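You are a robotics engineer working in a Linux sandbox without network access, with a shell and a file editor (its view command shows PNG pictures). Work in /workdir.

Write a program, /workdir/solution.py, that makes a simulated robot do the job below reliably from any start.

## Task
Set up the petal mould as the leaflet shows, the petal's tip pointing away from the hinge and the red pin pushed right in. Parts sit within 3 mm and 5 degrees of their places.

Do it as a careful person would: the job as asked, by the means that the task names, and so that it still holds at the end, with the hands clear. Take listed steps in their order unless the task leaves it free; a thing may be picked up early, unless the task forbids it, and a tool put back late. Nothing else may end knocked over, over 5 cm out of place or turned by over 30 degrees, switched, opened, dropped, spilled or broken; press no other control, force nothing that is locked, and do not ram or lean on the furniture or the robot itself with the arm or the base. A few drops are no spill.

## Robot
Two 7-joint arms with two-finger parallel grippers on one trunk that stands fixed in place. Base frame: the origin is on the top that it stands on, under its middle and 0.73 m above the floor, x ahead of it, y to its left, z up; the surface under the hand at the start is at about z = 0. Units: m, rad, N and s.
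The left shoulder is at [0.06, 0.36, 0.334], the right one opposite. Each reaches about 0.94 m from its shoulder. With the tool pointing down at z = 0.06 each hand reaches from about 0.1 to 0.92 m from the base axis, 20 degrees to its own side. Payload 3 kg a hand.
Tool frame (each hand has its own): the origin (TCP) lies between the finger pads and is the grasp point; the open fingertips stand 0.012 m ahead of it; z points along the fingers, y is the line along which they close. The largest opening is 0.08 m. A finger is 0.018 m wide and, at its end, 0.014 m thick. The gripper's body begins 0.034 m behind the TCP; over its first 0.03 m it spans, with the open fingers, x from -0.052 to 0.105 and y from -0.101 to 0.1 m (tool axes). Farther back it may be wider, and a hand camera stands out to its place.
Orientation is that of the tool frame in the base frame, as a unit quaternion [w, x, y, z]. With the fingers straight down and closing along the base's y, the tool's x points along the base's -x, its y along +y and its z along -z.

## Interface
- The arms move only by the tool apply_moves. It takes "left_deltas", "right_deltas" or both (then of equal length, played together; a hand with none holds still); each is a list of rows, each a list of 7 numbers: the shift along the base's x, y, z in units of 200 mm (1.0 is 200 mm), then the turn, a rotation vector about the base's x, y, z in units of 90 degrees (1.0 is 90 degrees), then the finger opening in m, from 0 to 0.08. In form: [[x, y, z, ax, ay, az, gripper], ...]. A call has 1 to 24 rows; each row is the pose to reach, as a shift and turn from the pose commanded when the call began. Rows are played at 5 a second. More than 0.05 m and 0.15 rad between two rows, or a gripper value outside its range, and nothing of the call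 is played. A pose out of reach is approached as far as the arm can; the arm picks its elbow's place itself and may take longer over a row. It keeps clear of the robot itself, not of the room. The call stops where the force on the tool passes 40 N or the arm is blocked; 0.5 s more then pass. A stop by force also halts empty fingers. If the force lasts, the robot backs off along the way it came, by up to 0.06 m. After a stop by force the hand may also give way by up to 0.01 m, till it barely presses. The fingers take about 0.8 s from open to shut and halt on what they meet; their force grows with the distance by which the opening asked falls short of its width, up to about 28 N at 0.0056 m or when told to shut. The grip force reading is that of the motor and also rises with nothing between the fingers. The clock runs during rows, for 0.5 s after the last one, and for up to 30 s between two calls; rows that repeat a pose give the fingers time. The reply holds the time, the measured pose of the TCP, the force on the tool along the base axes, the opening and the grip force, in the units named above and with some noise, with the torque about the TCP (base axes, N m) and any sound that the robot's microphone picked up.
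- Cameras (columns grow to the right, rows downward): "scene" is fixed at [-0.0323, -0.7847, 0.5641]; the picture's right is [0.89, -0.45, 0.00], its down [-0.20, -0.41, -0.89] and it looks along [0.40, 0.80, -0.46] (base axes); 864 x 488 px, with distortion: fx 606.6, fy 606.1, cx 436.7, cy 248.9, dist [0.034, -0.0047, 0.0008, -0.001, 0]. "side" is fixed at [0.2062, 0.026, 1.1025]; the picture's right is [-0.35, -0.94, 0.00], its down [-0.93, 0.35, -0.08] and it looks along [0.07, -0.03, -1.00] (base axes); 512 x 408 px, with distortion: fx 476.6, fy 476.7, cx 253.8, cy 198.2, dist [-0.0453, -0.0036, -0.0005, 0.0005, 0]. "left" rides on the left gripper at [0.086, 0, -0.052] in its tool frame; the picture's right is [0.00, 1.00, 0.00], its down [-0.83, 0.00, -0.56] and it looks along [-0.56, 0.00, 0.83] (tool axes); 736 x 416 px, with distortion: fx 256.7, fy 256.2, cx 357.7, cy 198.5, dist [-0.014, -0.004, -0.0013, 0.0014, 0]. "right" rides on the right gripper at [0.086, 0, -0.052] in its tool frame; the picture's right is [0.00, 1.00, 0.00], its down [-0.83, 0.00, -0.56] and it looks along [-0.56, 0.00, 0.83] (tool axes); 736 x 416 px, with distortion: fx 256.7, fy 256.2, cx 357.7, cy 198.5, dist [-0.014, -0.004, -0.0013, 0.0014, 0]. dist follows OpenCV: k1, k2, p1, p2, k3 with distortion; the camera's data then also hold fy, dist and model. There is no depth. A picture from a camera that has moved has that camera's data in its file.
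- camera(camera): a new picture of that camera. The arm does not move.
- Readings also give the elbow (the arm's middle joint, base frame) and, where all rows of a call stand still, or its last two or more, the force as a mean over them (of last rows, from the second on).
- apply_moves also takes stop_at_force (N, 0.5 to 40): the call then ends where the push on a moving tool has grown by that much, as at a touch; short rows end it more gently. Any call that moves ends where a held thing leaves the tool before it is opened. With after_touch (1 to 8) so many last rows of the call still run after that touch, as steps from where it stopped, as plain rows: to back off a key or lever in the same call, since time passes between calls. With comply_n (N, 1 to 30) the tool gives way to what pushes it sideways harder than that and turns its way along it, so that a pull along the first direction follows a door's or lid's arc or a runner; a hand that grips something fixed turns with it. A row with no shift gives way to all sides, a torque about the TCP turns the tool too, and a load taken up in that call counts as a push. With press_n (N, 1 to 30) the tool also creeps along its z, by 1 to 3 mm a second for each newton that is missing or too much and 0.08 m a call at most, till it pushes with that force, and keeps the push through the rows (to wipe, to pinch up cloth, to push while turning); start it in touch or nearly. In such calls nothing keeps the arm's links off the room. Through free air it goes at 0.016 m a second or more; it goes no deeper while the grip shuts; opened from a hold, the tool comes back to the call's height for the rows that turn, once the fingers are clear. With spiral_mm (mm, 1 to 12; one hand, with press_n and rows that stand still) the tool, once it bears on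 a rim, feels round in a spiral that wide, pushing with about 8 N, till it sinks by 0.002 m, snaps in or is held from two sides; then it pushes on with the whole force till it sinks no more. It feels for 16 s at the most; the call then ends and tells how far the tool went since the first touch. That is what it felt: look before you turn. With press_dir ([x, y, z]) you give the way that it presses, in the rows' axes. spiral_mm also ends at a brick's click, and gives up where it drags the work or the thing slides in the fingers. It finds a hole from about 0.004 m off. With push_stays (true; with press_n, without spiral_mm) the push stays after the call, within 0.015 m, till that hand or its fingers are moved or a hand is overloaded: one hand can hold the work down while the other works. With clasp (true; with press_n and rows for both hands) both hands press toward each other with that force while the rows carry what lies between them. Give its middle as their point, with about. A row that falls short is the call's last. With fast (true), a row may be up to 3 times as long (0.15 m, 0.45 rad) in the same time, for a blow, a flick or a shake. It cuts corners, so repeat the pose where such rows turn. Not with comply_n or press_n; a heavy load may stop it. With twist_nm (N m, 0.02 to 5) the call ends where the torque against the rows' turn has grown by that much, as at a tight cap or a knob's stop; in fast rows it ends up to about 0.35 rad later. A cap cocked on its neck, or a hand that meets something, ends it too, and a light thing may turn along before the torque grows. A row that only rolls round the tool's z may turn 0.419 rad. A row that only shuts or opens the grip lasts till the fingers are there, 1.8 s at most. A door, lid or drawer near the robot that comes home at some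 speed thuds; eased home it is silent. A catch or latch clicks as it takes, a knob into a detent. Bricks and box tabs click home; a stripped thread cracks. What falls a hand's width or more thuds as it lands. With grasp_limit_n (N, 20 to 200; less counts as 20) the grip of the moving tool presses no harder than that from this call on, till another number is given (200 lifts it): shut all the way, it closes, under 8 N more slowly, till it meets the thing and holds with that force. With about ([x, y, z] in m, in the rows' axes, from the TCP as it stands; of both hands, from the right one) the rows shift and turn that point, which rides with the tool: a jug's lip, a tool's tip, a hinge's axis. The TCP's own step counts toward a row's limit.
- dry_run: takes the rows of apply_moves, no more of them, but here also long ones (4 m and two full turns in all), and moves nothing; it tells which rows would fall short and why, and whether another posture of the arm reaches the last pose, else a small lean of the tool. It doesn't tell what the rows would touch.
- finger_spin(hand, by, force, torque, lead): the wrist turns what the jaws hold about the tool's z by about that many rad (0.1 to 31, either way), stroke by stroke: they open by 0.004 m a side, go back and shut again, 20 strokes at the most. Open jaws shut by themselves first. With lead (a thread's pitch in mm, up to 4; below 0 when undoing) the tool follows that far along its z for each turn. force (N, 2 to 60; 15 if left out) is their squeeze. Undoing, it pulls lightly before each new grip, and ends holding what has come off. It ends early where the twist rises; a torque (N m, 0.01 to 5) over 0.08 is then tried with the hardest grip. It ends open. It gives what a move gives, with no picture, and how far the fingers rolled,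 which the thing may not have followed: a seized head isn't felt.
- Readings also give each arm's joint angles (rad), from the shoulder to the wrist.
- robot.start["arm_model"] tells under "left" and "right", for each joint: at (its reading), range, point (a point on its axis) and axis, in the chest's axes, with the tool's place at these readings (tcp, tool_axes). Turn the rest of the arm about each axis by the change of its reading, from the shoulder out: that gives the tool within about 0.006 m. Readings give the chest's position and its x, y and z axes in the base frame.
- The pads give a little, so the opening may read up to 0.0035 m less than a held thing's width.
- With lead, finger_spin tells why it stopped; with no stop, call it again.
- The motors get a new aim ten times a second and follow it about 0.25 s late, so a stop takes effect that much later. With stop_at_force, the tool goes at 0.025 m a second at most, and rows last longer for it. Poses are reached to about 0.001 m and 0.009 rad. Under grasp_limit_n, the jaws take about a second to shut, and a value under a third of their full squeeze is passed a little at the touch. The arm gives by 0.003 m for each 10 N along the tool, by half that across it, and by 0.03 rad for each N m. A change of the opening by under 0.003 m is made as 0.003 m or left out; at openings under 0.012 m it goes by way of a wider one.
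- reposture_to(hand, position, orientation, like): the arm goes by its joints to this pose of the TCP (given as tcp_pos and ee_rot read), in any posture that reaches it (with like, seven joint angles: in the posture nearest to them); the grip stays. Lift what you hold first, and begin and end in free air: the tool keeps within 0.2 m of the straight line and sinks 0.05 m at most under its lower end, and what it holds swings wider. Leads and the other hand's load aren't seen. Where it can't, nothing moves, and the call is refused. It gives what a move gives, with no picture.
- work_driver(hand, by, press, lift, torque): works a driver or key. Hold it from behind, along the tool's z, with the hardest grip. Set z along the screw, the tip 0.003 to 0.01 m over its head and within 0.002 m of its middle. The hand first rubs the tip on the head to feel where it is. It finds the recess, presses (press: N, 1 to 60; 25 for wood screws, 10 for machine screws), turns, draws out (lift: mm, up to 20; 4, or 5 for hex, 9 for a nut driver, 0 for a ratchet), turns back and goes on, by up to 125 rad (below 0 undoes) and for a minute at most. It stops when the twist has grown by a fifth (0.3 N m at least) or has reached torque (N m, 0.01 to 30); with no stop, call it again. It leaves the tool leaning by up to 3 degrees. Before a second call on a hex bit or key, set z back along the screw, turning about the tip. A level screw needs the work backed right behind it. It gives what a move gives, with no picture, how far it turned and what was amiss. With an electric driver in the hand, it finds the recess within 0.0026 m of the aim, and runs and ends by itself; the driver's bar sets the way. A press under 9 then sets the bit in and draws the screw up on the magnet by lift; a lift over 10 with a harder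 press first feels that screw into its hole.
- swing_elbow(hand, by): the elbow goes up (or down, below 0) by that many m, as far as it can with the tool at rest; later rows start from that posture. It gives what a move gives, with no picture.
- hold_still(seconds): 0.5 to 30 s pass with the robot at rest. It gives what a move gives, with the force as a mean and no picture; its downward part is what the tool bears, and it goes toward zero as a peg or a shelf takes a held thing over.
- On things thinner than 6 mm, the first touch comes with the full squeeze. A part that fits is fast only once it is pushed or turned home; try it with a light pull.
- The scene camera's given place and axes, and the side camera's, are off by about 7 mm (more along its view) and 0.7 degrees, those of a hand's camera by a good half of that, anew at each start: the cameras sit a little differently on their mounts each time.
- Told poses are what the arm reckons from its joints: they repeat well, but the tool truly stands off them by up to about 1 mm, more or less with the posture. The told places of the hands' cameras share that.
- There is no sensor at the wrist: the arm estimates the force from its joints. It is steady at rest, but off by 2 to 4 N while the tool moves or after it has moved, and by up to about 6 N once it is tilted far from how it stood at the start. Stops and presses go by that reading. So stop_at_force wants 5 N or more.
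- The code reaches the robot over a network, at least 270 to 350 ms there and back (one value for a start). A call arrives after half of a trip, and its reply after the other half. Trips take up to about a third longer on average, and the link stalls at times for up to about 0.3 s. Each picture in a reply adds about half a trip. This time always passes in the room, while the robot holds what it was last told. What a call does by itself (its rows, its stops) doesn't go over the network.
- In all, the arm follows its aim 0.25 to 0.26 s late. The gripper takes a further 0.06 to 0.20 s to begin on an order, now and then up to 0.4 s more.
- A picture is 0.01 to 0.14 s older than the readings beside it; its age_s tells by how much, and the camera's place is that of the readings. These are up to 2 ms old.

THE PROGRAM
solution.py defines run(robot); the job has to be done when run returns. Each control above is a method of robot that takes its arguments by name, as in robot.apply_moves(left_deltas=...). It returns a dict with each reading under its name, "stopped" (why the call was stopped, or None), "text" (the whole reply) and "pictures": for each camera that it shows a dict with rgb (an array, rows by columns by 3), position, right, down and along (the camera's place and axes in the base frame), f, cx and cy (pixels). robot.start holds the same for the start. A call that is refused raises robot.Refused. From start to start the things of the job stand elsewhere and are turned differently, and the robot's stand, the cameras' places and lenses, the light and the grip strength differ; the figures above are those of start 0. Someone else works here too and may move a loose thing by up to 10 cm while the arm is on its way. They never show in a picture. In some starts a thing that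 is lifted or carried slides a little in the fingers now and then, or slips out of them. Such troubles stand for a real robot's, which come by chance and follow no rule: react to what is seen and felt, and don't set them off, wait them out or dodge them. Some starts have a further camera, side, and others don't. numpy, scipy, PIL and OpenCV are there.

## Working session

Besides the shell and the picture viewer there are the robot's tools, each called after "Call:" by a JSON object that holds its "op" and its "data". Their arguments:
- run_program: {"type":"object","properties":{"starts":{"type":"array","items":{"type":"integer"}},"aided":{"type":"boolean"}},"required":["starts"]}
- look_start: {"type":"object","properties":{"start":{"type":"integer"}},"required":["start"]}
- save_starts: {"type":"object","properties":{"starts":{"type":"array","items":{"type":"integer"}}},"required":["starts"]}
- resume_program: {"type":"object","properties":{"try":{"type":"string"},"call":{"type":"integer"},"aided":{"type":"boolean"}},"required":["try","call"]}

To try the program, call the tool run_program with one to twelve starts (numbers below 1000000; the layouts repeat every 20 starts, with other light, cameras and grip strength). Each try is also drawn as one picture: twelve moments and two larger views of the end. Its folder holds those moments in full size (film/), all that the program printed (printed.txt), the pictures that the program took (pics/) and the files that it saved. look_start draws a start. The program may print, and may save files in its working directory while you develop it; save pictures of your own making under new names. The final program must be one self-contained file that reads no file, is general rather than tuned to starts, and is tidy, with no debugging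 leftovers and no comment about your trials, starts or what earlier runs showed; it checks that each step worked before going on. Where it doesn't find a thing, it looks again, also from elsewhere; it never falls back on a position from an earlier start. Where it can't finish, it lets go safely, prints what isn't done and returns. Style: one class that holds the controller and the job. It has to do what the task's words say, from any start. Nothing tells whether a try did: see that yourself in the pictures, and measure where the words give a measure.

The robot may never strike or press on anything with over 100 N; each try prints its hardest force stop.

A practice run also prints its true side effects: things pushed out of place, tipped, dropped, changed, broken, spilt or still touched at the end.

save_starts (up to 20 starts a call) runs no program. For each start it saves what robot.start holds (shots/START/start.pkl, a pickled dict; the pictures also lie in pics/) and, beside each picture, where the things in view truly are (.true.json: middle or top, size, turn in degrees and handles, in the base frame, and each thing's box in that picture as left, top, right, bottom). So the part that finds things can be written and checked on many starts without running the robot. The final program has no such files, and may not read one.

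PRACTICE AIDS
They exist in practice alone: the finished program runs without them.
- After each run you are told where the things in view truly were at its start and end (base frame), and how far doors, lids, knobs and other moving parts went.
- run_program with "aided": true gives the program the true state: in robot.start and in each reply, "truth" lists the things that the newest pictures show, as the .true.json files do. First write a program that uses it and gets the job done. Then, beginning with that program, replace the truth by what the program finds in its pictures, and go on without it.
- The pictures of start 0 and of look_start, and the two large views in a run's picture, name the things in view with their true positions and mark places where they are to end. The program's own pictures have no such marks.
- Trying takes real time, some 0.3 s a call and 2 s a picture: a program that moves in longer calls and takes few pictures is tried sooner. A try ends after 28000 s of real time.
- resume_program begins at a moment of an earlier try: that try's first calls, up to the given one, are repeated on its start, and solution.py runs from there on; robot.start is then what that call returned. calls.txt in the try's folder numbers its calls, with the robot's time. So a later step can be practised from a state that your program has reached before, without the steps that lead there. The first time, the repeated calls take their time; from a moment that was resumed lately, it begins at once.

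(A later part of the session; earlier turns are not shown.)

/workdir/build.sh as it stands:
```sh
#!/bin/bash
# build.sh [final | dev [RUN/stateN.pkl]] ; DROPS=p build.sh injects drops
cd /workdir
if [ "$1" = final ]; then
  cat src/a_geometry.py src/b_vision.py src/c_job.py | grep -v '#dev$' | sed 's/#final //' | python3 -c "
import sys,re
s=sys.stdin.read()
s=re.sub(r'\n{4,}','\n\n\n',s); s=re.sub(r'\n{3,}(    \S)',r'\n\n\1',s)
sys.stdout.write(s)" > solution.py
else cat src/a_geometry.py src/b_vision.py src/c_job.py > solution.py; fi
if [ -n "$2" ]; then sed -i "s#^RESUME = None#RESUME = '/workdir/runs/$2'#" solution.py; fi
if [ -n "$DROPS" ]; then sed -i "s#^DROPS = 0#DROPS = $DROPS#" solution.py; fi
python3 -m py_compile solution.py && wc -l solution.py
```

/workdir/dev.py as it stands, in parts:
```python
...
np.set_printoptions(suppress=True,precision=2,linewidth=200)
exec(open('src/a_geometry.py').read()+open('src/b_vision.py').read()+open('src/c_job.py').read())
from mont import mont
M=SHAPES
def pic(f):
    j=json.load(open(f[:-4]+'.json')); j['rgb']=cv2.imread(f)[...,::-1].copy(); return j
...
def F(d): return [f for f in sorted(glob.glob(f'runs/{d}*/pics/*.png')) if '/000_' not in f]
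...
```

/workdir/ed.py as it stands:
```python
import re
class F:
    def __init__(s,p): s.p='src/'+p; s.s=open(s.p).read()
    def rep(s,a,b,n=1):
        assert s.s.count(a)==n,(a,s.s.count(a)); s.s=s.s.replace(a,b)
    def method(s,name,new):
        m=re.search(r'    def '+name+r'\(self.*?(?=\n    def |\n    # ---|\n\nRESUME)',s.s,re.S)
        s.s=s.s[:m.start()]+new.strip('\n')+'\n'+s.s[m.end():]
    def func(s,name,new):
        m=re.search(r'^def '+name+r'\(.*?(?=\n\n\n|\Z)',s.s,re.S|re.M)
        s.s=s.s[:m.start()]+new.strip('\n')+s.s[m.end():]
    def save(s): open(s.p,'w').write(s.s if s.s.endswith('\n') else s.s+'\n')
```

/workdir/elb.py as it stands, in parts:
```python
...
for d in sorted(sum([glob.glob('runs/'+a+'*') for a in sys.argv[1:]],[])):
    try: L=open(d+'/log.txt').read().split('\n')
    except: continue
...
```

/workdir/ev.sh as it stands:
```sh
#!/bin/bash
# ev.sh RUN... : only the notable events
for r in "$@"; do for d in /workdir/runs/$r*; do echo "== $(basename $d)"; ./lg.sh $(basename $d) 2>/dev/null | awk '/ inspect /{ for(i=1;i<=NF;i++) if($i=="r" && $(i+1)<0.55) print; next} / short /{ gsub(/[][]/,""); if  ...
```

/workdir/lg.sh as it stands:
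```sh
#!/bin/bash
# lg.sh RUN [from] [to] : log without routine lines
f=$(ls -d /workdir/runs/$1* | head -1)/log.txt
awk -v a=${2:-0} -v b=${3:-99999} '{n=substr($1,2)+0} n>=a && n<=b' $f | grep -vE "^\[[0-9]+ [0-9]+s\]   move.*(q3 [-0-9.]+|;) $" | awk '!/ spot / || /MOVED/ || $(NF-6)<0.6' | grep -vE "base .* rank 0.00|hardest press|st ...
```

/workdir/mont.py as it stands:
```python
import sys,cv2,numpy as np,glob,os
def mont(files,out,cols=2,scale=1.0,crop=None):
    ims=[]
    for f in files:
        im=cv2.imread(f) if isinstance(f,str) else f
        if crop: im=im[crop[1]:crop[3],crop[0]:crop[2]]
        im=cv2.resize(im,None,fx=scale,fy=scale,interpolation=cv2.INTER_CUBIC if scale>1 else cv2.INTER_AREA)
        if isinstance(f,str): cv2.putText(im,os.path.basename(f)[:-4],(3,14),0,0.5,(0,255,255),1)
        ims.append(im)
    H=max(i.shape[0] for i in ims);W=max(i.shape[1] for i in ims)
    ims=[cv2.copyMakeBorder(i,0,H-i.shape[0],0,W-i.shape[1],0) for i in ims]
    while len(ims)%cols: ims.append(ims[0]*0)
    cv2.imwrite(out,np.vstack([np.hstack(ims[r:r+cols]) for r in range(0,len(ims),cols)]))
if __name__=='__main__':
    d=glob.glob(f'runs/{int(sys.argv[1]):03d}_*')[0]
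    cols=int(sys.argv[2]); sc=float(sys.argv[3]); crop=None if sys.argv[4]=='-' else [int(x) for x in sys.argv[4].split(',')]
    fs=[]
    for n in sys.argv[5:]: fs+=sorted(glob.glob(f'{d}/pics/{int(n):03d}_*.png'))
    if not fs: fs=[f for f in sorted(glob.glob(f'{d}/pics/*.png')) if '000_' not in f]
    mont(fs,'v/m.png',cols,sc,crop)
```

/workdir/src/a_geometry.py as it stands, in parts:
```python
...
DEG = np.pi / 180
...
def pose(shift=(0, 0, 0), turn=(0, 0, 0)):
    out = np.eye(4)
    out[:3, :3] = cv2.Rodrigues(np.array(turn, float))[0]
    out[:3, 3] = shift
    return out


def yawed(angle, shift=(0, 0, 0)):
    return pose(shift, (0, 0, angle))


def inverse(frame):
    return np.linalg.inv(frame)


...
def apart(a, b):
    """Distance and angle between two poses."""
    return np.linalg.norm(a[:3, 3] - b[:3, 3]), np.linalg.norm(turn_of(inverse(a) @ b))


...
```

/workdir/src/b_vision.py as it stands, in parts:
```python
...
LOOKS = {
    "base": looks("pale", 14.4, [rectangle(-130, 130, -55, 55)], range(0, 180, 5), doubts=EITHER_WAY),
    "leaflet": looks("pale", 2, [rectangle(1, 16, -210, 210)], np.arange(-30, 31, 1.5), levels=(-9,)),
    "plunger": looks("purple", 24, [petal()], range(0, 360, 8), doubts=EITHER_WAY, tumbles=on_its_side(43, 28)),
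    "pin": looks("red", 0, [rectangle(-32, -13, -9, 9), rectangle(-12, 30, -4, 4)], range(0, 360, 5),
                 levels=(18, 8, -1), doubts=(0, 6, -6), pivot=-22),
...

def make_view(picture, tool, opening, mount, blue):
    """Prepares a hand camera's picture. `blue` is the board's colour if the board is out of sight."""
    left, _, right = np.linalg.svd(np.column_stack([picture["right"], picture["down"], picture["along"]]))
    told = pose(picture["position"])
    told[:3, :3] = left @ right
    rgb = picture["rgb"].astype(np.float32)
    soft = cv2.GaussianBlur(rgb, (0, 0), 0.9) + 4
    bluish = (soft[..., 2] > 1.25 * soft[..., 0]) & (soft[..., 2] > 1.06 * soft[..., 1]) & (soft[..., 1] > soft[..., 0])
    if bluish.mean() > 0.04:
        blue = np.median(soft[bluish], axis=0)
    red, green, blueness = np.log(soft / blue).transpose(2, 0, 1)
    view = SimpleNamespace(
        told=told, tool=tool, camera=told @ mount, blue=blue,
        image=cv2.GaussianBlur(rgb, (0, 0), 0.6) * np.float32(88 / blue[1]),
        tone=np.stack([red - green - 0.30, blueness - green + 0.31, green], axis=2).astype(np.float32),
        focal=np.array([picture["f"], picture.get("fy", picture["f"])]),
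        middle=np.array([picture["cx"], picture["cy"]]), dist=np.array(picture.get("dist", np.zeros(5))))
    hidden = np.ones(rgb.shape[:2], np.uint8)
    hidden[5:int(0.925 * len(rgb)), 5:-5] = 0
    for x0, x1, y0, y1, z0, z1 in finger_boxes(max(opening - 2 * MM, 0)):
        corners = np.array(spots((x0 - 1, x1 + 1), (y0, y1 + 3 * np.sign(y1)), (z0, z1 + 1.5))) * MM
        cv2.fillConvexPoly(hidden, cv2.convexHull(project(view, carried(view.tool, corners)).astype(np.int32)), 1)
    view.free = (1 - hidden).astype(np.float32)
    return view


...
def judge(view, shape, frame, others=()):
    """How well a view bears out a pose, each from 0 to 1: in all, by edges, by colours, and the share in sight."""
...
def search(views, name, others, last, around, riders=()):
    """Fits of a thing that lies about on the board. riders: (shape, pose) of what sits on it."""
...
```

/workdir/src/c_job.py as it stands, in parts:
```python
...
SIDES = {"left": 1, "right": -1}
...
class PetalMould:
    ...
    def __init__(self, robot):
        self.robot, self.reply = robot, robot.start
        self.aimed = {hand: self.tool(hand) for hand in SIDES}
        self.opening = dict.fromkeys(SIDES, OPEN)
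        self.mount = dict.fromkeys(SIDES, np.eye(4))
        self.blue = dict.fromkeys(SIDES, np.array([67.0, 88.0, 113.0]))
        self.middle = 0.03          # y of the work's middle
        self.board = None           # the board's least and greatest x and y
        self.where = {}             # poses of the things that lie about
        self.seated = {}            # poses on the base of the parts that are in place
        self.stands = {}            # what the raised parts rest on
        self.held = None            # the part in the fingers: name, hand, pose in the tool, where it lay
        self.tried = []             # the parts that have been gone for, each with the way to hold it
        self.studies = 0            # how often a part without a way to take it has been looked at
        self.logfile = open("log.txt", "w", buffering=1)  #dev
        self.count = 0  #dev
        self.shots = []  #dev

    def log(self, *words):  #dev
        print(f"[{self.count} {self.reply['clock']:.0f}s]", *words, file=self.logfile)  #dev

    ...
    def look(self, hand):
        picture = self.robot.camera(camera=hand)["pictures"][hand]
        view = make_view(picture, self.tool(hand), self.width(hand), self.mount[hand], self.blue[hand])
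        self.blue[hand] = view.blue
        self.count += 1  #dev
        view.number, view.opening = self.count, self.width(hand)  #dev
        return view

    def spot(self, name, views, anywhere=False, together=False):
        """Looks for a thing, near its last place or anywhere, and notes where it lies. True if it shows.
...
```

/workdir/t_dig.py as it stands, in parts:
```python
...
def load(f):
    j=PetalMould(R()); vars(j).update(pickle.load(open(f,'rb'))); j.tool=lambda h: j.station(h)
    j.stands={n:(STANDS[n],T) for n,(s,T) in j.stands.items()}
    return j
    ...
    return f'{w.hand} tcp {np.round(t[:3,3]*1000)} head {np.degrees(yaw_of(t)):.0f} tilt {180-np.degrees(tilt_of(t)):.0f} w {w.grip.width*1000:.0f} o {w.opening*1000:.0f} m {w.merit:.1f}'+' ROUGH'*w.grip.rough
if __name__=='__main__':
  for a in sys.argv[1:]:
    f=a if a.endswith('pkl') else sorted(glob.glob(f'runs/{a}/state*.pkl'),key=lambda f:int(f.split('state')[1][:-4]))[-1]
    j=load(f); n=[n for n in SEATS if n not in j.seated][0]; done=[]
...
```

View /workdir/v/m.png

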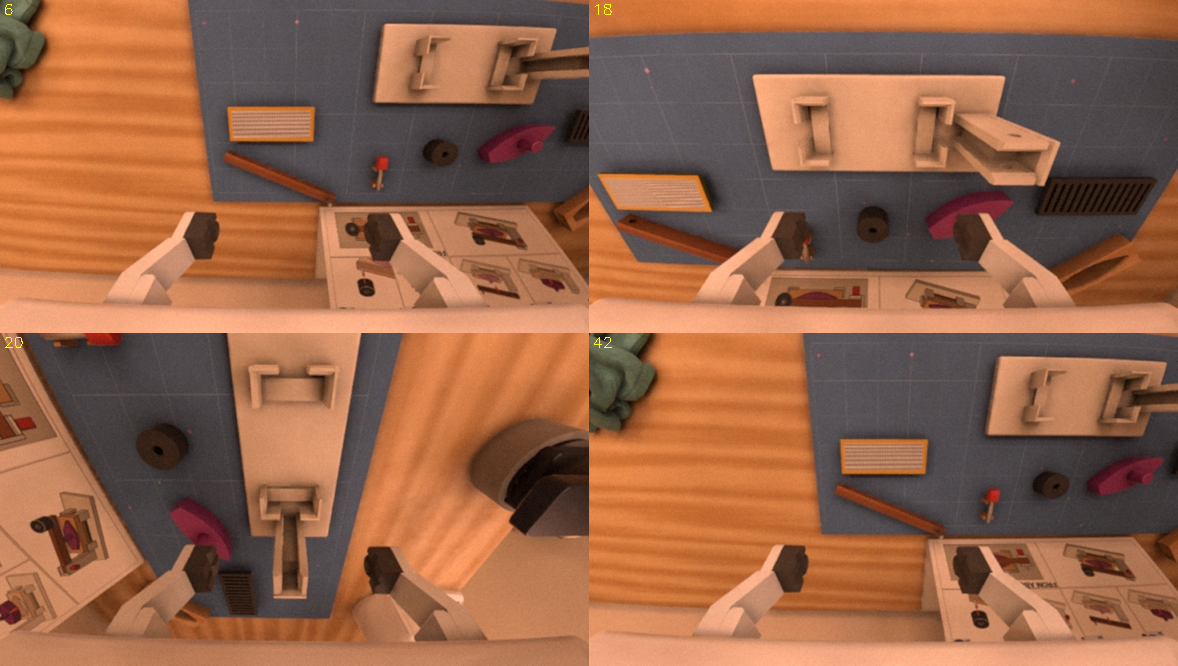

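Call:
{"op": "save_starts", "data": {"starts": [1000,1001,1002,1003,1004,1005,1006,1007,1008,1009,1010,1011,1012,1013,1014,1015,1016,1017,1018,1019]}}

```text
shots/1000: start.pkl, pics/000_scene.true.json, pics/000_right.true.json, pics/000_left.true.json, pics/000_side.true.json
shots/1001: start.pkl, pics/000_scene.true.json, pics/000_right.true.json, pics/000_left.true.json, pics/000_side.true.json
shots/1002: start.pkl, pics/000_scene.true.json, pics/000_right.true.json, pics/000_left.true.json, pics/000_side.true.json
shots/1003: start.pkl, pics/000_scene.true.json, pics/000_right.true.json, pics/000_left.true.json, pics/000_side.true.json
shots/1004: start.pkl, pics/000_scene.true.json, pics/000_right.true.json, pics/000_left.true.json, pics/000_side.true.json
shots/1005: start.pkl, pics/000_scene.true.json, pics/000_right.true.json, pics/000_left.true.json, pics/000_side.true.json
shots/1006: start.pkl, pics/000_scene.true.json, pics/000_right.true.json, pics/000_left.true.json, pics/000_side.true.json
shots/1007: start.pkl, pics/000_scene.true.json, pics/000_right.true.json, pics/000_left.true.json, pics/000_side.true.json
shots/1008: start.pkl, pics/000_scene.true.json, pics/000_right.true.json, pics/000_left.true.json, pics/000_side.true.json
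shots/1009: start.pkl, pics/000_scene.true.json, pics/000_right.true.json, pics/000_left.true.json, pics/000_side.true.json
shots/1010: start.pkl, pics/000_scene.true.json, pics/000_right.true.json, pics/000_left.true.json, pics/000_side.true.json
shots/1011: start.pkl, pics/000_scene.true.json, pics/000_right.true.json, pics/000_left.true.json, pics/000_side.true.json
shots/1012: start.pkl, pics/000_scene.true.json, pics/000_right.true.json, pics/000_left.true.json, pics/000_side.true.json
shots/1013: start.pkl, pics/000_scene.true.json, pics/000_right.true.json, pics/000_left.true.json, pics/000_side.true.json
shots/1014: start.pkl, pics/000_scene.true.json, pics/000_right.true.json, pics/000_left.true.json, pics/000_side.true.json
shots/1015: start.pkl, pics/000_scene.true.json, pics/000_right.true.json, pics/000_left.true.json, pics/000_side.true.json
shots/1016: start.pkl, pics/000_scene.true.json, pics/000_right.true.json, pics/000_left.true.json, pics/000_side.true.json
shots/1017: start.pkl, pics/000_scene.true.json, pics/000_right.true.json, pics/000_left.true.json, pics/000_side.true.json
shots/1018: start.pkl, pics/000_scene.true.json, pics/000_right.true.json, pics/000_left.true.json, pics/000_side.true.json
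shots/1019: start.pkl, pics/000_scene.true.json, pics/000_right.true.json, pics/000_left.true.json, pics/000_side.true.json
```

```bash
cd /workdir; ls shots | wc -l; ls runs/033_start123/pics | head -5; cat > t_cast.py <<'E'
import glob,cv2,numpy as np,re
rows=[]
for d in sorted(glob.glob('runs/0*_start*')):
    P=sorted(glob.glob(d+'/pics/*.png'))
    seen=set()
    for p in P[:8]:
        h='left' if 'left' in p else 'right' if 'right' in p else None
        if h is None or '/000_' in p or h in seen: continue
        seen.add(h); rgb=cv2.imread(p)[...,::-1].astype(np.float32); soft=cv2.GaussianBlur(rgb,(0,0),0.9)+4
        b=np.log(soft[...,2]**2/soft[...,0]/soft[...,1]); u=np.percentile(b,93); m=abs(b-u)<0.3; new=np.median(soft[m],axis=0)
        old=(soft[...,2]>1.25*soft[...,0])&(soft[...,2]>1.06*soft[...,1])&(soft[...,1]>soft[...,0])
        rows.append((d.split('start')[1]+h[0],np.log(new[2]/new[0]),np.log(new[2]/new[1]),new[1],m.mean(),old.mean(),np.abs(np.log(np.median(soft[old],axis=0)/new)).max() if old.any() else 9,(rgb.max(2)>253).mean()))
rows=list({r[0]:r for r in rows}.values()); print(len(rows))
A=np.array([r[1:] for r in rows])
for k,n in enumerate('B/R B/G G share oldshare diff clip'.split()):
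    o=np.argsort(A[:,k]); print(n,np.round(np.percentile(A[:,k],(5,50,95)),2),'low',[(rows[i][0],round(float(A[i,k]),2)) for i in o[:3]],'high',[(rows[i][0],round(float(A[i,k]),2)) for i in o[-3:]])
E
python3 t_cast.py
```

```text
40
000_left.json
000_left.png
000_right.json
000_right.png
000_scene.json
137
B/R [0.45 0.53 0.63] low [('123r', -0.04), ('90l', 0.37), ('11l', 0.42)] high [('53l', 0.65), ('96l', 0.65), ('95r', 0.7)]
B/G [0.2  0.25 0.3 ] low [('123r', 0.04), ('11l', 0.19), ('90l', 0.19)] high [('28r', 0.31), ('139r', 0.31), ('113r', 0.32)]
G [ 75.69  88.26 100.34] low [('92l', 61.73), ('117l', 69.54), ('63l', 71.05)] high [('16r', 104.27), ('7r', 108.45), ('91r', 126.07)]
share [0.23 0.26 0.28] low [('1l', 0.18), ('83l', 0.22), ('136r', 0.22)] high [('23r', 0.3), ('1r', 0.37), ('14l', 0.46)]
oldshare [0.23 0.26 0.28] low [('123r', 0.0), ('1l', 0.18), ('83l', 0.22)] high [('23r', 0.3), ('1r', 0.37), ('14l', 0.47)]
diff [0. 0. 0.] low [('103l', 0.0), ('83l', 0.0), ('0l', 0.0)] high [('60r', 0.0), ('95r', 0.0), ('123r', 9.0)]
clip [0. 0. 0.] low [('1l', 0.0), ('1r', 0.0), ('14l', 0.0)] high [('7r', 0.0), ('91r', 0.0), ('123r', 0.01)]
```

```bash
cd /workdir && cat > t_cast2.py <<'E'
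import glob,cv2,numpy as np,re
rows=[]
for p in sorted(glob.glob('shots/*/pics/000_*.png'))+sorted(glob.glob('runs/0*_start*/pics/000_*.png')):
    cam=p.split('_')[-1][:-4]; st=re.search(r'(\d+)/pics',p).group(1)
    rgb=cv2.imread(p)[...,::-1].astype(np.float32); soft=cv2.GaussianBlur(rgb,(0,0),0.9)+4
    b=np.log(soft[...,2]**2/soft[...,0]/soft[...,1]); u=np.percentile(b,97.5); m=abs(b-u)<0.3; new=np.median(soft[m],axis=0)
    g=rgb[...,1]; hp=g-cv2.GaussianBlur(g,(0,0),1.5); noise=1.48*np.median(abs(hp[m]))/new[1]*88
    s1=cv2.GaussianBlur(g,(0,0),0.7); s2=cv2.GaussianBlur(g,(0,0),2.0)
    gr=lambda a: np.hypot(cv2.Sobel(a,-1,1,0),cv2.Sobel(a,-1,0,1)); sharp=np.percentile(gr(s1),99.5)/np.percentile(gr(s2),99.5)
    rows.append((st+':'+cam,np.log(new[2]/new[0]),np.log(new[2]/new[1]),new[1],m.mean(),noise,sharp,(rgb.max(2)>253).mean()))
rows=list({r[0]:r for r in rows}.values())
for grp in (('left','right'),('scene',),('side',)):
    R=[r for r in rows if r[0].split(':')[1] in grp]; A=np.array([r[1:] for r in R]); print(grp,len(R))
    for k,n in enumerate('B/R B/G G share noise sharp clip'.split()):
        if n=='share': continue
        o=np.argsort(A[:,k]); f=lambda ii: ' '.join(f"{R[i][0][:R[i][0].index(':')+2]}={A[i,k]:.2f}" for i in ii)
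        print(' ',n,np.round(np.percentile(A[:,k],(5,50,95)),2),'low',f(o[:4]),'high',f(o[-4:]))
E
python3 t_cast2.py
```

```text
('left', 'right') 204
  B/R [-0.21  0.51  0.62] low 123:r=-0.71 110:r=-0.25 121:r=-0.24 1000:r=-0.23 high 96:l=0.65 1016:l=0.66 53:l=0.66 95:r=0.68
  B/G [-0.12  0.24  0.29] low 123:r=-0.32 110:r=-0.18 1019:r=-0.16 1017:r=-0.16 high 130:r=0.30 53:l=0.31 96:l=0.31 139:r=0.31
  G [ 71.5   82.91 167.06] low 19:r=51.58 105:r=55.80 97:r=67.76 117:l=68.19 high 108:r=181.77 1019:r=184.50 1013:r=190.78 7:r=193.20
  noise [0.78 1.32 2.53] low 1017:r=0.44 1013:r=0.52 1011:r=0.60 63:r=0.66 high 11:l=2.68 92:r=2.70 105:r=10.04 19:r=12.58
  sharp [1.73 1.97 2.21] low 1:l=1.68 53:l=1.69 1000:r=1.69 1007:l=1.69 high 23:l=2.24 1008:r=2.26 1011:r=2.28 82:l=2.30
  clip [0. 0. 0.] low 0:l=0.00 0:r=0.00 1:l=0.00 1:r=0.00 high 1013:r=0.00 1001:r=0.00 7:r=0.00 123:r=0.01
('scene',) 102
  B/R [0.44 0.53 0.6 ] low 3:s=0.40 1004:s=0.42 20:s=0.42 67:s=0.43 high 122:s=0.61 130:s=0.62 118:s=0.63 106:s=0.66
  B/G [0.21 0.25 0.3 ] low 110:s=0.19 3:s=0.21 67:s=0.21 120:s=0.21 high 130:s=0.30 1001:s=0.30 28:s=0.30 1007:s=0.32
  G [79.33 88.35 97.66] low 7:s=68.05 1001:s=73.68 92:s=77.00 1004:s=78.44 high 115:s=98.36 1002:s=99.54 1005:s=101.68 18:s=108.33
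  noise [0.96 1.42 2.29] low 1005:s=0.90 129:s=0.91 103:s=0.94 89:s=0.94 high 1015:s=2.43 1001:s=2.43 38:s=2.53 92:s=2.83
  sharp [1.83 1.96 2.09] low 120:s=1.74 1008:s=1.76 1012:s=1.76 0:s=1.81 high 102:s=2.09 5:s=2.10 1:s=2.11 80:s=2.13
  clip [0.   0.   0.06] low 0:s=0.00 1001:s=0.00 19:s=0.00 1015:s=0.00 high 139:s=0.06 1003:s=0.08 123:s=0.09 18:s=0.23
('side',) 102
  B/R [0.42 0.53 0.6 ] low 11:s=0.02 1013:s=0.19 1:s=0.25 44:s=0.35 high 23:s=0.60 13:s=0.61 1002:s=0.64 92:s=0.74
  B/G [0.2  0.25 0.3 ] low 11:s=-0.05 1013:s=0.02 1:s=0.02 44:s=0.19 high 1002:s=0.30 84:s=0.30 126:s=0.31 92:s=0.34
  G [75.69 87.1  98.82] low 129:s=61.16 1019:s=66.24 1015:s=68.03 80:s=73.16 high 19:s=108.60 1013:s=114.08 83:s=120.87 11:s=189.12
  noise [1.11 1.54 2.58] low 8:s=0.95 122:s=1.04 6:s=1.07 55:s=1.09 high 131:s=2.70 0:s=2.82 1:s=4.87 1013:s=5.30
  sharp [1.85 1.96 2.09] low 1007:s=1.81 1015:s=1.82 1009:s=1.82 8:s=1.83 high 121:s=2.11 12:s=2.12 0:s=2.12 83:s=2.15
  clip [0.   0.01 0.05] low 1003:s=0.00 1009:s=0.00 1007:s=0.00 1008:s=0.00 high 104:s=0.06 97:s=0.07 19:s=0.11 83:s=0.16
```

```bash
cd /workdir && python3 - <<'E'
from ed import F
f=F('b_vision.py')
f.rep('''def make_view(picture, tool, opening, mount, blue):
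    """Prepares a hand camera's picture. `blue` is the board's colour if the board is out of sight."""
''','''def blueness(rgb):
    return np.log(rgb[..., 2] ** 2 / rgb[..., 0] / rgb[..., 1])


def board_colour(rgb, known):
    """The board's colour in a picture, or the known one if it is out of sight. With none known, it is the bluest."""
    usual = np.percentile(blueness(rgb), 93) if known is None else blueness(known)
    board = np.abs(blueness(rgb) - usual) < 0.3
    return np.median(rgb[board], axis=0) if known is None or board.mean() > 0.04 else known


def make_view(picture, tool, opening, mount, board):
    """Prepares a hand camera's picture. `board` is the board's colour as this camera last showed it."""
''')
f.rep('''    bluish = (soft[..., 2] > 1.25 * soft[..., 0]) & (soft[..., 2] > 1.06 * soft[..., 1]) & (soft[..., 1] > soft[..., 0])
    if bluish.mean() > 0.04:
        blue = np.median(soft[bluish], axis=0)
    red, green, blueness = np.log(soft / blue).transpose(2, 0, 1)
''','''    board = board_colour(soft, board)
    red, green, blue = np.log(soft / board).transpose(2, 0, 1)
''')
f.rep("camera=told @ mount, blue=blue,","camera=told @ mount, board=board,")
f.rep("np.float32(88 / blue[1])","np.float32(88 / board[1])")
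f.rep("blueness - green + 0.31","blue - green + 0.31")
f.save()
f=F('c_job.py')
f.rep("        self.blue = dict.fromkeys(SIDES, np.array([67.0, 88.0, 113.0]))\n","        self.blue = dict.fromkeys(SIDES)    # the board's colour as each hand's camera shows it\n")
f.rep("self.blue[hand] = view.blue","self.blue[hand] = view.board")
f.save()
E
./build.sh; cat dev.py | sed -n 1,60p
```

```text
1805 solution.py
import json,glob,cv2,numpy as np,time
np.set_printoptions(suppress=True,precision=2,linewidth=200)
exec(open('src/a_geometry.py').read()+open('src/b_vision.py').read()+open('src/c_job.py').read())
from mont import mont
M=SHAPES
def pic(f):
    j=json.load(open(f[:-4]+'.json')); j['rgb']=cv2.imread(f)[...,::-1].copy(); return j
def V(f,mount=np.eye(4),opening=0.08):
    p=pic(f); told=pose(p['position']); told[:3,:3]=np.column_stack([p['right'],p['down'],p['along']]); v=make_view(p,told@inverse(pose((0.0865, 0, -0.052), (0, -34.2 * DEG, 0)) @ yawed(np.pi / 2)),opening,mount,np.array([67.,88,113])); v.bgr=p['rgb'][...,::-1].copy(); v.name=f.split('/')[-1][:-4]; v.file=f; return v
def F(d): return [f for f in sorted(glob.glob(f'runs/{d}*/pics/*.png')) if '/000_' not in f]
NAMES={'drain grid':'grid','wire sieve plate':'sieve','petal deckle':'deckle','petal plunger':'plunger','press lever':'lever','hinge pin':'pin','iron weight':'weight','mould base':'base','petal mould leaflet':'leaflet'}
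def truth(i):
    d={}
    for f in glob.glob(f'shots/{i%20}/pics/*.true.json'):
        for t in json.load(open(f))['things']:
            if t['name'] in NAMES:
                n=NAMES[t['name']]; c=np.array(t['centre'],float)
                if n!='pin': c[2]-=t['size'][2]/2
                d[n]=yawed(0 if n=='pin' else np.radians(t['yaw']),c)
    d['leaflet']=d['leaflet']@yawed(np.pi/2)@pose((-0.0965,0,0))
    d['base']=yawed(-np.pi/2,(0.275,d['grid'][1,3]-0.285,0.009))
    return d
def draw(v,items,s=1,box=None,mask=False):
    im=v.bgr.copy()
    if mask: im[(v.free<0.5)&(cv2.dilate(v.free,np.ones((3,3)))>0.5)]=(0,0,255)
    box=np.array(box if box is not None else (0,0,736,416))
    im=cv2.resize(im[box[1]:box[3],box[0]:box[2]],None,fx=s,fy=s,interpolation=cv2.INTER_CUBIC)
    for k,(sh,T) in enumerate(items):
        i,_=shown_edges(v,sh,T,[it for j,it in enumerate(items) if j!=k])
        for u in (project(v,carried(T,sh.points[i]))-box[:2]+0.5)*s-0.5: cv2.circle(im,(int(u[0]*16),int(u[1]*16)),8,(0,255,0),-1,cv2.LINE_AA,4)
    cv2.putText(im,v.name,(3,14),0,0.5,(0,255,255),1); return im
def show(T): return np.r_[T[:3,3]*1000,np.degrees(yaw_of(T)),np.degrees(tilt_of(T))]
import pickle
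def RV(run,n):
    """view n of a run with its calibrated camera, and the items fitted in it"""
    d=glob.glob(f'runs/{int(run):03d}_*')[0] if str(run).isdigit() else glob.glob(f'runs/{run}')[0]
    S=[s for s in pickle.load(open(d+'/shots.pkl','rb')) if s[0]==n]
    cams=[int(l.split()[0]) for l in open(d+'/calls.txt') if 'camera' in l]
    pics=[f for f in sorted(glob.glob(d+'/pics/*.png'),key=lambda f:int(f.split('/')[-1].split('_')[0])) if '/000_' not in f]
    v=V(pics[cams.index(n)-len(cams)],opening=S[0][2] if S else 0.08); items={}
    for s in S:
        v.camera=s[1]; items.update(dict(s[3]))
        if len(s)>4: v.tool=s[4]
    v.name=str(n); return v,items
```

Call:
{"op": "save_starts", "data": {"starts": [2000,2001,2002,2003,2004,2005,2006,2007,2008,2009,2010,2011,2012,2013,2014,2015,2016,2017,2018,2019]}}

```text
shots/2000: start.pkl, pics/000_scene.true.json, pics/000_right.true.json, pics/000_left.true.json, pics/000_side.true.json
shots/2001: start.pkl, pics/000_scene.true.json, pics/000_right.true.json, pics/000_left.true.json, pics/000_side.true.json
shots/2002: start.pkl, pics/000_scene.true.json, pics/000_right.true.json, pics/000_left.true.json, pics/000_side.true.json
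shots/2003: start.pkl, pics/000_scene.true.json, pics/000_right.true.json, pics/000_left.true.json, pics/000_side.true.json
shots/2004: start.pkl, pics/000_scene.true.json, pics/000_right.true.json, pics/000_left.true.json, pics/000_side.true.json
shots/2005: start.pkl, pics/000_scene.true.json, pics/000_right.true.json, pics/000_left.true.json, pics/000_side.true.json
shots/2006: start.pkl, pics/000_scene.true.json, pics/000_right.true.json, pics/000_left.true.json, pics/000_side.true.json
shots/2007: start.pkl, pics/000_scene.true.json, pics/000_right.true.json, pics/000_left.true.json, pics/000_side.true.json
shots/2008: start.pkl, pics/000_scene.true.json, pics/000_right.true.json, pics/000_left.true.json, pics/000_side.true.json
shots/2009: start.pkl, pics/000_scene.true.json, pics/000_right.true.json, pics/000_left.true.json, pics/000_side.true.json
shots/2010: start.pkl, pics/000_scene.true.json, pics/000_right.true.json, pics/000_left.true.json, pics/000_side.true.json
shots/2011: start.pkl, pics/000_scene.true.json, pics/000_right.true.json, pics/000_left.true.json, pics/000_side.true.json
shots/2012: start.pkl, pics/000_scene.true.json, pics/000_right.true.json, pics/000_left.true.json, pics/000_side.true.json
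shots/2013: start.pkl, pics/000_scene.true.json, pics/000_right.true.json, pics/000_left.true.json, pics/000_side.true.json
shots/2014: start.pkl, pics/000_scene.true.json, pics/000_right.true.json, pics/000_left.true.json, pics/000_side.true.json
shots/2015: start.pkl, pics/000_scene.true.json, pics/000_right.true.json, pics/000_left.true.json, pics/000_side.true.json
shots/2016: start.pkl, pics/000_scene.true.json, pics/000_right.true.json, pics/000_left.true.json, pics/000_side.true.json
shots/2017: start.pkl, pics/000_scene.true.json, pics/000_right.true.json, pics/000_left.true.json, pics/000_side.true.json
shots/2018: start.pkl, pics/000_scene.true.json, pics/000_right.true.json, pics/000_left.true.json, pics/000_side.true.json
shots/2019: start.pkl, pics/000_scene.true.json, pics/000_right.true.json, pics/000_left.true.json, pics/000_side.true.json
```

Call:
{"op": "save_starts", "data": {"starts": [3000,3001,3002,3003,3004,3005,3006,3007,3008,3009,3010,3011,3012,3013,3014,3015,3016,3017,3018,3019]}}

```text
shots/3000: start.pkl, pics/000_scene.true.json, pics/000_right.true.json, pics/000_left.true.json, pics/000_side.true.json
shots/3001: start.pkl, pics/000_scene.true.json, pics/000_right.true.json, pics/000_left.true.json, pics/000_side.true.json
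shots/3002: start.pkl, pics/000_scene.true.json, pics/000_right.true.json, pics/000_left.true.json, pics/000_side.true.json
shots/3003: start.pkl, pics/000_scene.true.json, pics/000_right.true.json, pics/000_left.true.json, pics/000_side.true.json
shots/3004: start.pkl, pics/000_scene.true.json, pics/000_right.true.json, pics/000_left.true.json, pics/000_side.true.json
shots/3005: start.pkl, pics/000_scene.true.json, pics/000_right.true.json, pics/000_left.true.json, pics/000_side.true.json
shots/3006: start.pkl, pics/000_scene.true.json, pics/000_right.true.json, pics/000_left.true.json, pics/000_side.true.json
shots/3007: start.pkl, pics/000_scene.true.json, pics/000_right.true.json, pics/000_left.true.json, pics/000_side.true.json
shots/3008: start.pkl, pics/000_scene.true.json, pics/000_right.true.json, pics/000_left.true.json, pics/000_side.true.json
shots/3009: start.pkl, pics/000_scene.true.json, pics/000_right.true.json, pics/000_left.true.json, pics/000_side.true.json
shots/3010: start.pkl, pics/000_scene.true.json, pics/000_right.true.json, pics/000_left.true.json, pics/000_side.true.json
shots/3011: start.pkl, pics/000_scene.true.json, pics/000_right.true.json, pics/000_left.true.json, pics/000_side.true.json
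shots/3012: start.pkl, pics/000_scene.true.json, pics/000_right.true.json, pics/000_left.true.json, pics/000_side.true.json
shots/3013: start.pkl, pics/000_scene.true.json, pics/000_right.true.json, pics/000_left.true.json, pics/000_side.true.json
shots/3014: start.pkl, pics/000_scene.true.json, pics/000_right.true.json, pics/000_left.true.json, pics/000_side.true.json
shots/3015: start.pkl, pics/000_scene.true.json, pics/000_right.true.json, pics/000_left.true.json, pics/000_side.true.json
shots/3016: start.pkl, pics/000_scene.true.json, pics/000_right.true.json, pics/000_left.true.json, pics/000_side.true.json
shots/3017: start.pkl, pics/000_scene.true.json, pics/000_right.true.json, pics/000_left.true.json, pics/000_side.true.json
shots/3018: start.pkl, pics/000_scene.true.json, pics/000_right.true.json, pics/000_left.true.json, pics/000_side.true.json
shots/3019: start.pkl, pics/000_scene.true.json, pics/000_right.true.json, pics/000_left.true.json, pics/000_side.true.json
```

```bash
cd /workdir; cat > t_cast3.py <<'E'
import glob,cv2,numpy as np,re
from mont import mont
rows={}
for p in sorted(glob.glob('shots/*/pics/000_*.png'))+sorted(glob.glob('runs/0*_start*/pics/000_*.png')):
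    cam=p.split('_')[-1][:-4]; st=re.search(r'(\d+)/pics',p).group(1)
    if cam not in('left','right'): continue
    rgb=cv2.imread(p)[...,::-1].astype(np.float32); m=np.zeros(rgb.shape[:2],bool); m[398:412,200:540]=1
    new=np.median(rgb[m],axis=0)+4; g=rgb[...,1]; hp=g-cv2.GaussianBlur(g,(0,0),1.5); noise=hp[m].std()
    s1=cv2.GaussianBlur(g,(0,0),0.7); s2=cv2.GaussianBlur(g,(0,0),2.0)
    gr=lambda a: np.hypot(cv2.Sobel(a,-1,1,0),cv2.Sobel(a,-1,0,1)); sharp=np.percentile(gr(s1),99.5)/np.percentile(gr(s2),99.5)
    rows[st+cam[0]]=(np.log(new[2]/new[0]),np.log(new[1]**2/new[0]/new[2]),np.median(g),noise,sharp,p)
K=list(rows); A=np.array([r[:5] for r in rows.values()]); print(len(K)); ims=[]
for k,n in enumerate('B/R tint G noise sharp'.split()):
    o=np.argsort(A[:,k]); f=lambda ii: ' '.join(f"{K[i]}={A[i,k]:.2f}" for i in ii)
    print(' ',n,np.round(np.percentile(A[:,k],(5,50,95)),2),'low',f(o[:4]),'high',f(o[-4:]))
    for i in (o[0],o[-1]):
        im=cv2.resize(cv2.imread(rows[K[i]][5]),None,fx=0.4,fy=0.4,interpolation=cv2.INTER_AREA); cv2.putText(im,n+' '+K[i],(3,14),0,0.5,(0,255,255),1); ims.append(im)
mont(ims,'v/m.png',4)
E
python3 t_cast3.py; python3 t_cast2.py | sed -n 8,21p | grep -vE "clip|noise"
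```

```text
284
  B/R [-0.32 -0.22 -0.1 ] low 123r=-0.62 2003l=-0.41 90l=-0.40 2001l=-0.37 high 53l=-0.04 62l=-0.02 3015r=-0.01 115r=0.00
  tint [0.01 0.07 0.11] low 123r=-0.11 131r=-0.03 3019r=-0.02 3010l=-0.02 high 2010l=0.13 1016l=0.14 91l=0.15 3000l=0.16
  G [ 99.15 121.   153.  ] low 81l=86.00 2015l=87.00 1009l=90.00 11l=92.00 high 3002r=164.00 1013r=170.00 7r=172.00 1019r=172.00
  noise [0.8  1.54 5.8 ] low 14r=0.62 95l=0.63 13l=0.65 15r=0.66 high 80l=9.91 14l=11.31 1009l=11.47 108l=12.82
  sharp [1.73 1.97 2.2 ] low 2019l=1.63 1l=1.68 2015l=1.68 53l=1.69 high 2001r=2.24 1008r=2.26 1011r=2.28 82l=2.30
('scene',) 142
  B/R [0.44 0.52 0.61] low 3:s=0.40 1004:s=0.42 20:s=0.42 67:s=0.43 high 130:s=0.62 2011:s=0.63 118:s=0.63 106:s=0.66
  B/G [0.21 0.25 0.3 ] low 3005:s=0.19 110:s=0.19 3011:s=0.19 3012:s=0.20 high 28:s=0.30 2011:s=0.31 1007:s=0.32 2008:s=0.33
  G [77.86 88.31 97.95] low 7:s=68.05 3019:s=68.51 2016:s=73.12 1001:s=73.68 high 2011:s=101.07 1005:s=101.68 3015:s=102.79 18:s=108.33
  sharp [1.81 1.94 2.08] low 120:s=1.74 1008:s=1.76 1012:s=1.76 2004:s=1.77 high 102:s=2.09 5:s=2.10 1:s=2.11 80:s=2.13
('side',) 142
  B/R [0.41 0.52 0.61] low 3014:s=-0.01 11:s=0.02 1013:s=0.19 1:s=0.25 high 3000:s=0.64 3015:s=0.65 2007:s=0.67 92:s=0.74
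  B/G [0.19 0.25 0.3 ] low 11:s=-0.05 3014:s=-0.01 1013:s=0.02 1:s=0.02 high 3015:s=0.31 126:s=0.31 2007:s=0.33 92:s=0.34
  G [75.95 87.4  99.88] low 129:s=61.16 1019:s=66.24 1015:s=68.03 80:s=73.16 high 1013:s=114.08 83:s=120.87 3014:s=182.39 11:s=189.12
  sharp [1.83 1.96 2.1 ] low 2001:s=1.79 3015:s=1.81 1007:s=1.81 1015:s=1.82 high 0:s=2.12 3019:s=2.13 2017:s=2.13 83:s=2.15
```

View /workdir/v/m.png

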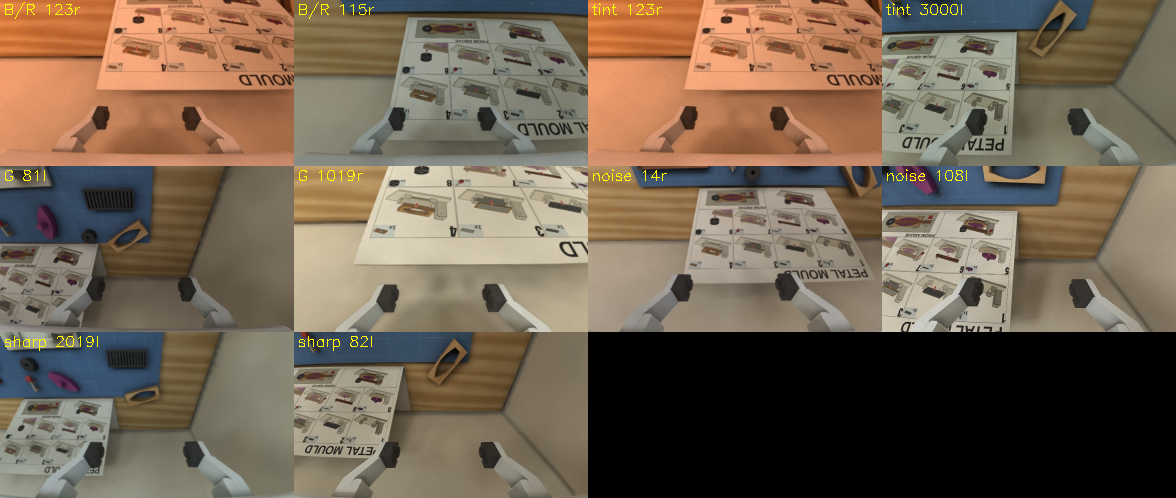

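```bash
cd /workdir && cat > t_deg.py <<'E'
"""t_deg.py RUN : survey and close-up scores on degraded pictures"""
from t_dig import *
from multiprocessing import Pool
import re
run=sys.argv[1]; d='runs/'+run
def degrade(rgb,k):
    cast,tint,gain,blur,noise=k; x=rgb.astype(np.float32)*gain*np.exp(np.array([-cast/2,tint,cast/2],np.float32))
    if blur: x=cv2.GaussianBlur(x,(0,0),blur)
    return np.clip(x+np.random.default_rng(0).normal(size=x.shape)*noise,0,255).astype(np.uint8)
cams=[int(l.split()[0]) for l in open(d+'/calls.txt') if 'camera' in l]
pics=[f for f in sorted(glob.glob(d+'/pics/*.png'),key=lambda f:int(f.split('/')[-1].split('_')[0])) if '/000_' not in f]
S=pickle.load(open(d+'/shots.pkl','rb')); first=min(int(f.split('state')[1][:-4]) for f in glob.glob(d+'/state*.pkl'))
def one(k):
    j=load(f'{d}/state{first}.pkl'); true=dict(j.where); j.log=j.shot=lambda *a: None; blue={'left':None,'right':None}
    def view(n,opening=0.08):
        f=pics[cams.index(n)-len(cams)]; h='left' if 'left' in f else 'right'; p=pic(f); p['rgb']=degrade(p['rgb'],k)
        told=pose(p['position']); told[:3,:3]=np.column_stack([p['right'],p['down'],p['along']])
        v=make_view(p,told@inverse(pose((0.0865, 0, -0.052), (0, -34.2 * DEG, 0)) @ yawed(np.pi / 2)),opening,j.mount[h],blue[h]); blue[h]=v.board; v.number=n; return v
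    views=[view(first-1),view(first)]; j.where={}; bad=[]
    for n in LOOKS:
        if not j.spot(n,views,anywhere=True): bad.append(n+'?')
        elif apart(j.where[n],true[n])[0]>0.006: bad.append(n+'!%.0f'%(apart(j.where[n],true[n])[0]*1000))
    kinds={int(m.group(2)):m.group(1) for m in re.finditer(r'(held|check|inspect \w+) (\d+)',open(d+'/log.txt').read())}; out={}
    for s in S:
        if s[0] in kinds:
            v=view(s[0],s[2]); v.camera,v.tool=s[1],s[4]; n,T=s[3][0]; r=judge(v,M[n],T,[] if n=='base' else [(M['base'],true['base'])])
            if n!='base' : out.setdefault(kinds[s[0]][:4],[]).append((r[0] if kinds[s[0]][0]=='i' else r[1],n))
    return f'{k} {bad} '+' '.join(f'{a}:{min(b)[0]:.2f}{min(b)[1]}' for a,b in out.items())
if __name__=='__main__':
    with Pool(2) as p:
        for s in p.imap(one,[(0,0,1,0,0),(-0.7,-0.1,1,0,0),(0.7,0,1,0,0),(0,0.25,1,0,0),(0,0,0.5,0,1.5),(0,0,1.7,0,0),(0,0,1,1.2,1),(0,0,1,0,6)]): print(s,flush=True)
E
timeout 560 python3 t_deg.py 032_start104; 
```

```text
(0, 0, 1, 0, 0) ['leaflet!16'] chec:0.79weight held:0.27lever insp:0.39pin
(-0.7, -0.1, 1, 0, 0) ['leaflet!16'] chec:0.81weight held:0.28lever insp:0.37pin
(0.7, 0, 1, 0, 0) ['leaflet!16'] chec:0.79weight held:0.27lever insp:0.39pin
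(0, 0.25, 1, 0, 0) ['leaflet!16'] chec:0.76weight held:0.26lever insp:0.38pin
(0, 0, 0.5, 0, 1.5) ['leaflet!16'] chec:0.79weight held:0.31lever insp:0.40pin
(0, 0, 1.7, 0, 0) ['leaflet!15'] chec:0.79weight held:0.27lever insp:0.39pin
(0, 0, 1, 1.2, 1) ['leaflet!16'] chec:0.65weight held:0.21lever insp:0.35pin
(0, 0, 1, 0, 6) ['leaflet!16'] chec:0.81plunger held:0.52lever insp:0.44pin
```

```bash
cd /workdir && grep "spot leaflet" runs/033_start131/log.txt | cut -c1-110 | head; ./ev.sh 033_start131 | awk '$1>190' | cut -c1-100 | head -75
```

```text
[6 8s] spot leaflet 5 [537.4, -4.8, 0.0, -0.0, 0.0, 0.1] rank 0.81 e 0.99 c 1.00 s 0.45 
[256 635s] spot leaflet 256 [534.6, 53.3, 0.0, 0.0, 0.0, -3.3] rank 0.78 e 0.94 c 1.00 s 0.49 MOVED
== 033_start131
214 NOTE dropping lever
222 spot lever [451,-204,14,-87,10,-12] r 0.72 M
222 NOTE study lever
226 spot lever [428,-189,12,0,3,165] r 0.40 M
231 spot lever [461,-196,14,6,-1,-14] r 0.56 M
236 spot lever [432,-199,15,-88,11,-11] r 0.50 M
243 aside lever False
243 NOTE put aside lever [442,-250,17,-79,-46,46]
256 spot leaflet [534,53,0,0,0,-3] r 0.78 M
256 spot lever [433,-226,14,-50,89,-91] r 0.83 M
256 NOTE study lever
260 spot lever [433,-226,16,-51,90,-91] r 0.46 e 0.89 c 0.67 s 0.84 
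260 way lever right [93,-6,40,-84,-84,-58] 0.024 1.04 ROUGH
271 aside lever False
271 NOTE put aside lever [342,-250,11,-5,-19,148]
275 held slid [-5,-0,-0,1,-4,-1] r 0.14 e 0.23 c 0.69 s 0.57
284 spot lever [345,-242,8,0,0,154] r 0.96 M
322 NOTE dropping pin
330 spot pin [340,-117,27,0,0,-92] r 0.73 M
330 NOTE study pin
338 spot pin [347,-114,26,0,0,-85] r 0.52 M
338 way pin right [6,0,3,180,0,0] 0.024 1.72 ROUGH
346 spot pin [342,-112,15,-2,19,-87] r 0.57 M
355 aside pin False
355 NOTE put aside pin [402,-30,17,0,0,150]
372 way pin left [-8,1,5,-2,165,-20] 0.034 1.61 ROUGH
386 way pin left [-8,-2,5,4,162,33] 0.033 1.46 ROUGH
399 aside pin [402,-30,17,0,0,150]
411 spot pin [409,-35,8,0,0,151] r 0.69 M
411 NOTE study pin
416 spot pin [406,-24,14,-15,3,153] r 0.58 M
424 way pin left [-7,-2,5,4,163,38] 0.033 1.42 ROUGH
431 way pin left [-16,-2,4,-152,2,-12] 0.034 1.39 ROUGH
442 aside pin False
442 NOTE put aside pin [402,-30,16,-13,-14,149]
454 NOTE study pin
458 way pin right [-8,-3,4,5,160,46] 0.034 1.44 ROUGH
471 aside pin [402,-30,17,0,0,150]
487 way pin left [-8,1,5,-2,166,-17] 0.033 1.58 ROUGH
513 aside pin [402,-30,17,0,0,150]
529 way pin right [-15,-1,5,2,165,18] 0.034 1.55 ROUGH
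542 aside pin [402,-30,17,0,0,150]
557 way pin right [-8,1,5,-2,165,-23] 0.034 1.6 ROUGH
570 aside pin [402,-30,17,0,0,150]
625 NOTE dropping weight
633 spot weight [402,-104,9,0,0,4] r 0.92 M
```

```bash
cd /workdir && ./lg.sh 033_start131 355 470 | grep -vE "reposture|base " | cut -c1-110 | head -50;  awk '{n=substr($1,2)+0} n>=241 && n<=255' runs/033_start131/log.txt | grep -E "move|repost|TEXT|held" | sed -E 's/ err \[[^]]*\] F (\[[^]]*\]) w [0-9.]* q \[[^]]*\]/ \1/; s/, /,/g; s/^\[([0-9]+) [0-9]+s\] +/\1 /; s/\.[0-9]([],])/\1/g;s/move //' | cut -c1-120
```

```text
355 aside pin False
355 NOTE put aside pin [402.5,-30,17.8,0,0,150]
359 held slid [-3.8,0.6,-0.2,0,3.3,0.2] r 0.48 e 0.76 c 0.86 s 0.29
368 state saved
368 way pin right [-25.5,0,4,180,0,0] 0.034 3.24 
372 spot pin 372 [400.2,-26.5,13.2,-11.8,22.8,144.8] r 0.57 e 0.68 c 1.00 s 0.96 
372 way pin left [-8.1,1.4,5.5,-2.4,165.5,-20.5] 0.034 1.61 ROUGH
379 spot pin 379 [400.1,-26.4,18.4,-7.4,2.6,148.1] r 0.58 e 0.68 c 1.00 s 0.97 
379 way pin left [-25.5,0,4,180,0,0] 0.034 3.6 
386 spot pin 386 [401.4,-26.5,13.1,-26.8,-24.9,147.5] r 0.58 e 0.68 c 1.00 s 0.97 
386 way pin left [-8.3,-2.3,5.2,4.2,162.7,33.4] 0.033 1.46 ROUGH
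397 check [0.2,0,-0.4,0,0.1,0.3] r 0.73 e 0.85 c 0.89 s 0.86
399 aside pin [402.5,-30,17.8,0,0,150]
401 held slid [-0.9,0.1,0.2,0,0.1,-0.1] r 0.68 e 0.93 c 0.85 s 0.54
411 spot pin 410 [409.4,-35.9,8,0,0,151.3] r 0.69 e 0.75 c 1.00 s 0.98 MOVED
411 state saved
411 NOTE study pin
416 spot pin 416 [406.2,-24.5,14.7,-15.8,3,153.6] r 0.58 e 0.68 c 1.00 s 0.98 MOVED
420 state saved
420 way pin right [-25.5,0,4,180,0,0] 0.034 1.98 
424 spot pin 424 [406,-24.6,13.7,-25.3,-32,151.9] r 0.56 e 0.67 c 1.00 s 0.97 
424 way pin left [-7.9,-2.5,5,4.3,163,38.8] 0.033 1.42 ROUGH
431 way pin left [-16.8,-2.3,4.6,-152.7,2.9,-12.2] 0.034 1.39 ROUGH
440 check [-0.4,-0.8,-0.1,0,0,-0.8] r 0.72 e 0.75 c 0.97 s 0.97
442 aside pin False
442 NOTE put aside pin [402.5,-30,16.3,-13.1,-14.6,149]
444 held slid [-2.3,0.5,1.7,0,-1,0.1] r 0.72 e 0.78 c 1.00 s 0.72
454 state saved
454 NOTE study pin
458 spot pin 458 [398.4,-28.3,13.7,-29.5,-36.3,143.4] r 0.55 e 0.66 c 1.00 s 0.97 
458 way pin right [-8.1,-3.1,4.8,5.5,160.4,46.9] 0.034 1.44 ROUGH
465 spot pin 465 [395.7,-30.1,17.4,-6.9,1,149.6] r 0.58 e 0.69 c 1.00 s 0.97 
469 check [0.2,-0.7,-0.7,0,0.1,-1.7] r 0.59 e 0.68 c 0.89 s 0.88
241 right 4 [455,-195,27,23,178,-0] [-1,-3,-2] elbow [234,-278,598] ; 
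242 right 1 [455,-195,27,23,178,-0] [-1,-3,-2] elbow [234,-278,598] ; 
243 right 4 [455,-194,48,23,178,-0] [0,-2,-5] elbow [217,-286,611] ; 
244 right 4 [455,-194,63,23,178,-0] [0,-2,-3] elbow [205,-292,619] ; 
245 right 14 [442,-228,62,-88,155,0] [1,-1,-1] elbow [206,-329,624] ; 
246 right 4 [442,-228,53,-88,155,0] [0,-3,-1] elbow [215,-327,619] ; 
247 held 247 slid [-2,0,0,-0,0,0] rank 0.77 e 0.90 c 1.00 s 0.53
248 right 4 [442,-230,47,-89,155,0] [-0,-1,-2] elbow [221,-326,616] ; 
249 right 4 [442,-230,27,-89,155,0] [-0,-1,0] elbow [240,-320,604] ; stopped in row 4 (right hand): the force on the too
250 right 1 [442,-230,27,-89,155,0] [-0,-2,1] elbow [240,-320,604] ; 
251 right 5 [441,-231,67,-89,155,0] [-1,-1,-2] elbow [201,-331,627] ; 
252 right 8 [441,-230,209,-89,155,0] [1,-1,-2] elbow [59,-339,660] ; 
253 reposture right [-0,-0,0,-0,-0,0] q [0.38,-0.46,-0.16,2.64,-0,1.21,0.26] ; 
254 right 1 [380,-277,280,-0,-165,-0] [-0,-1,-1] elbow [2,-397,653] ; 
```

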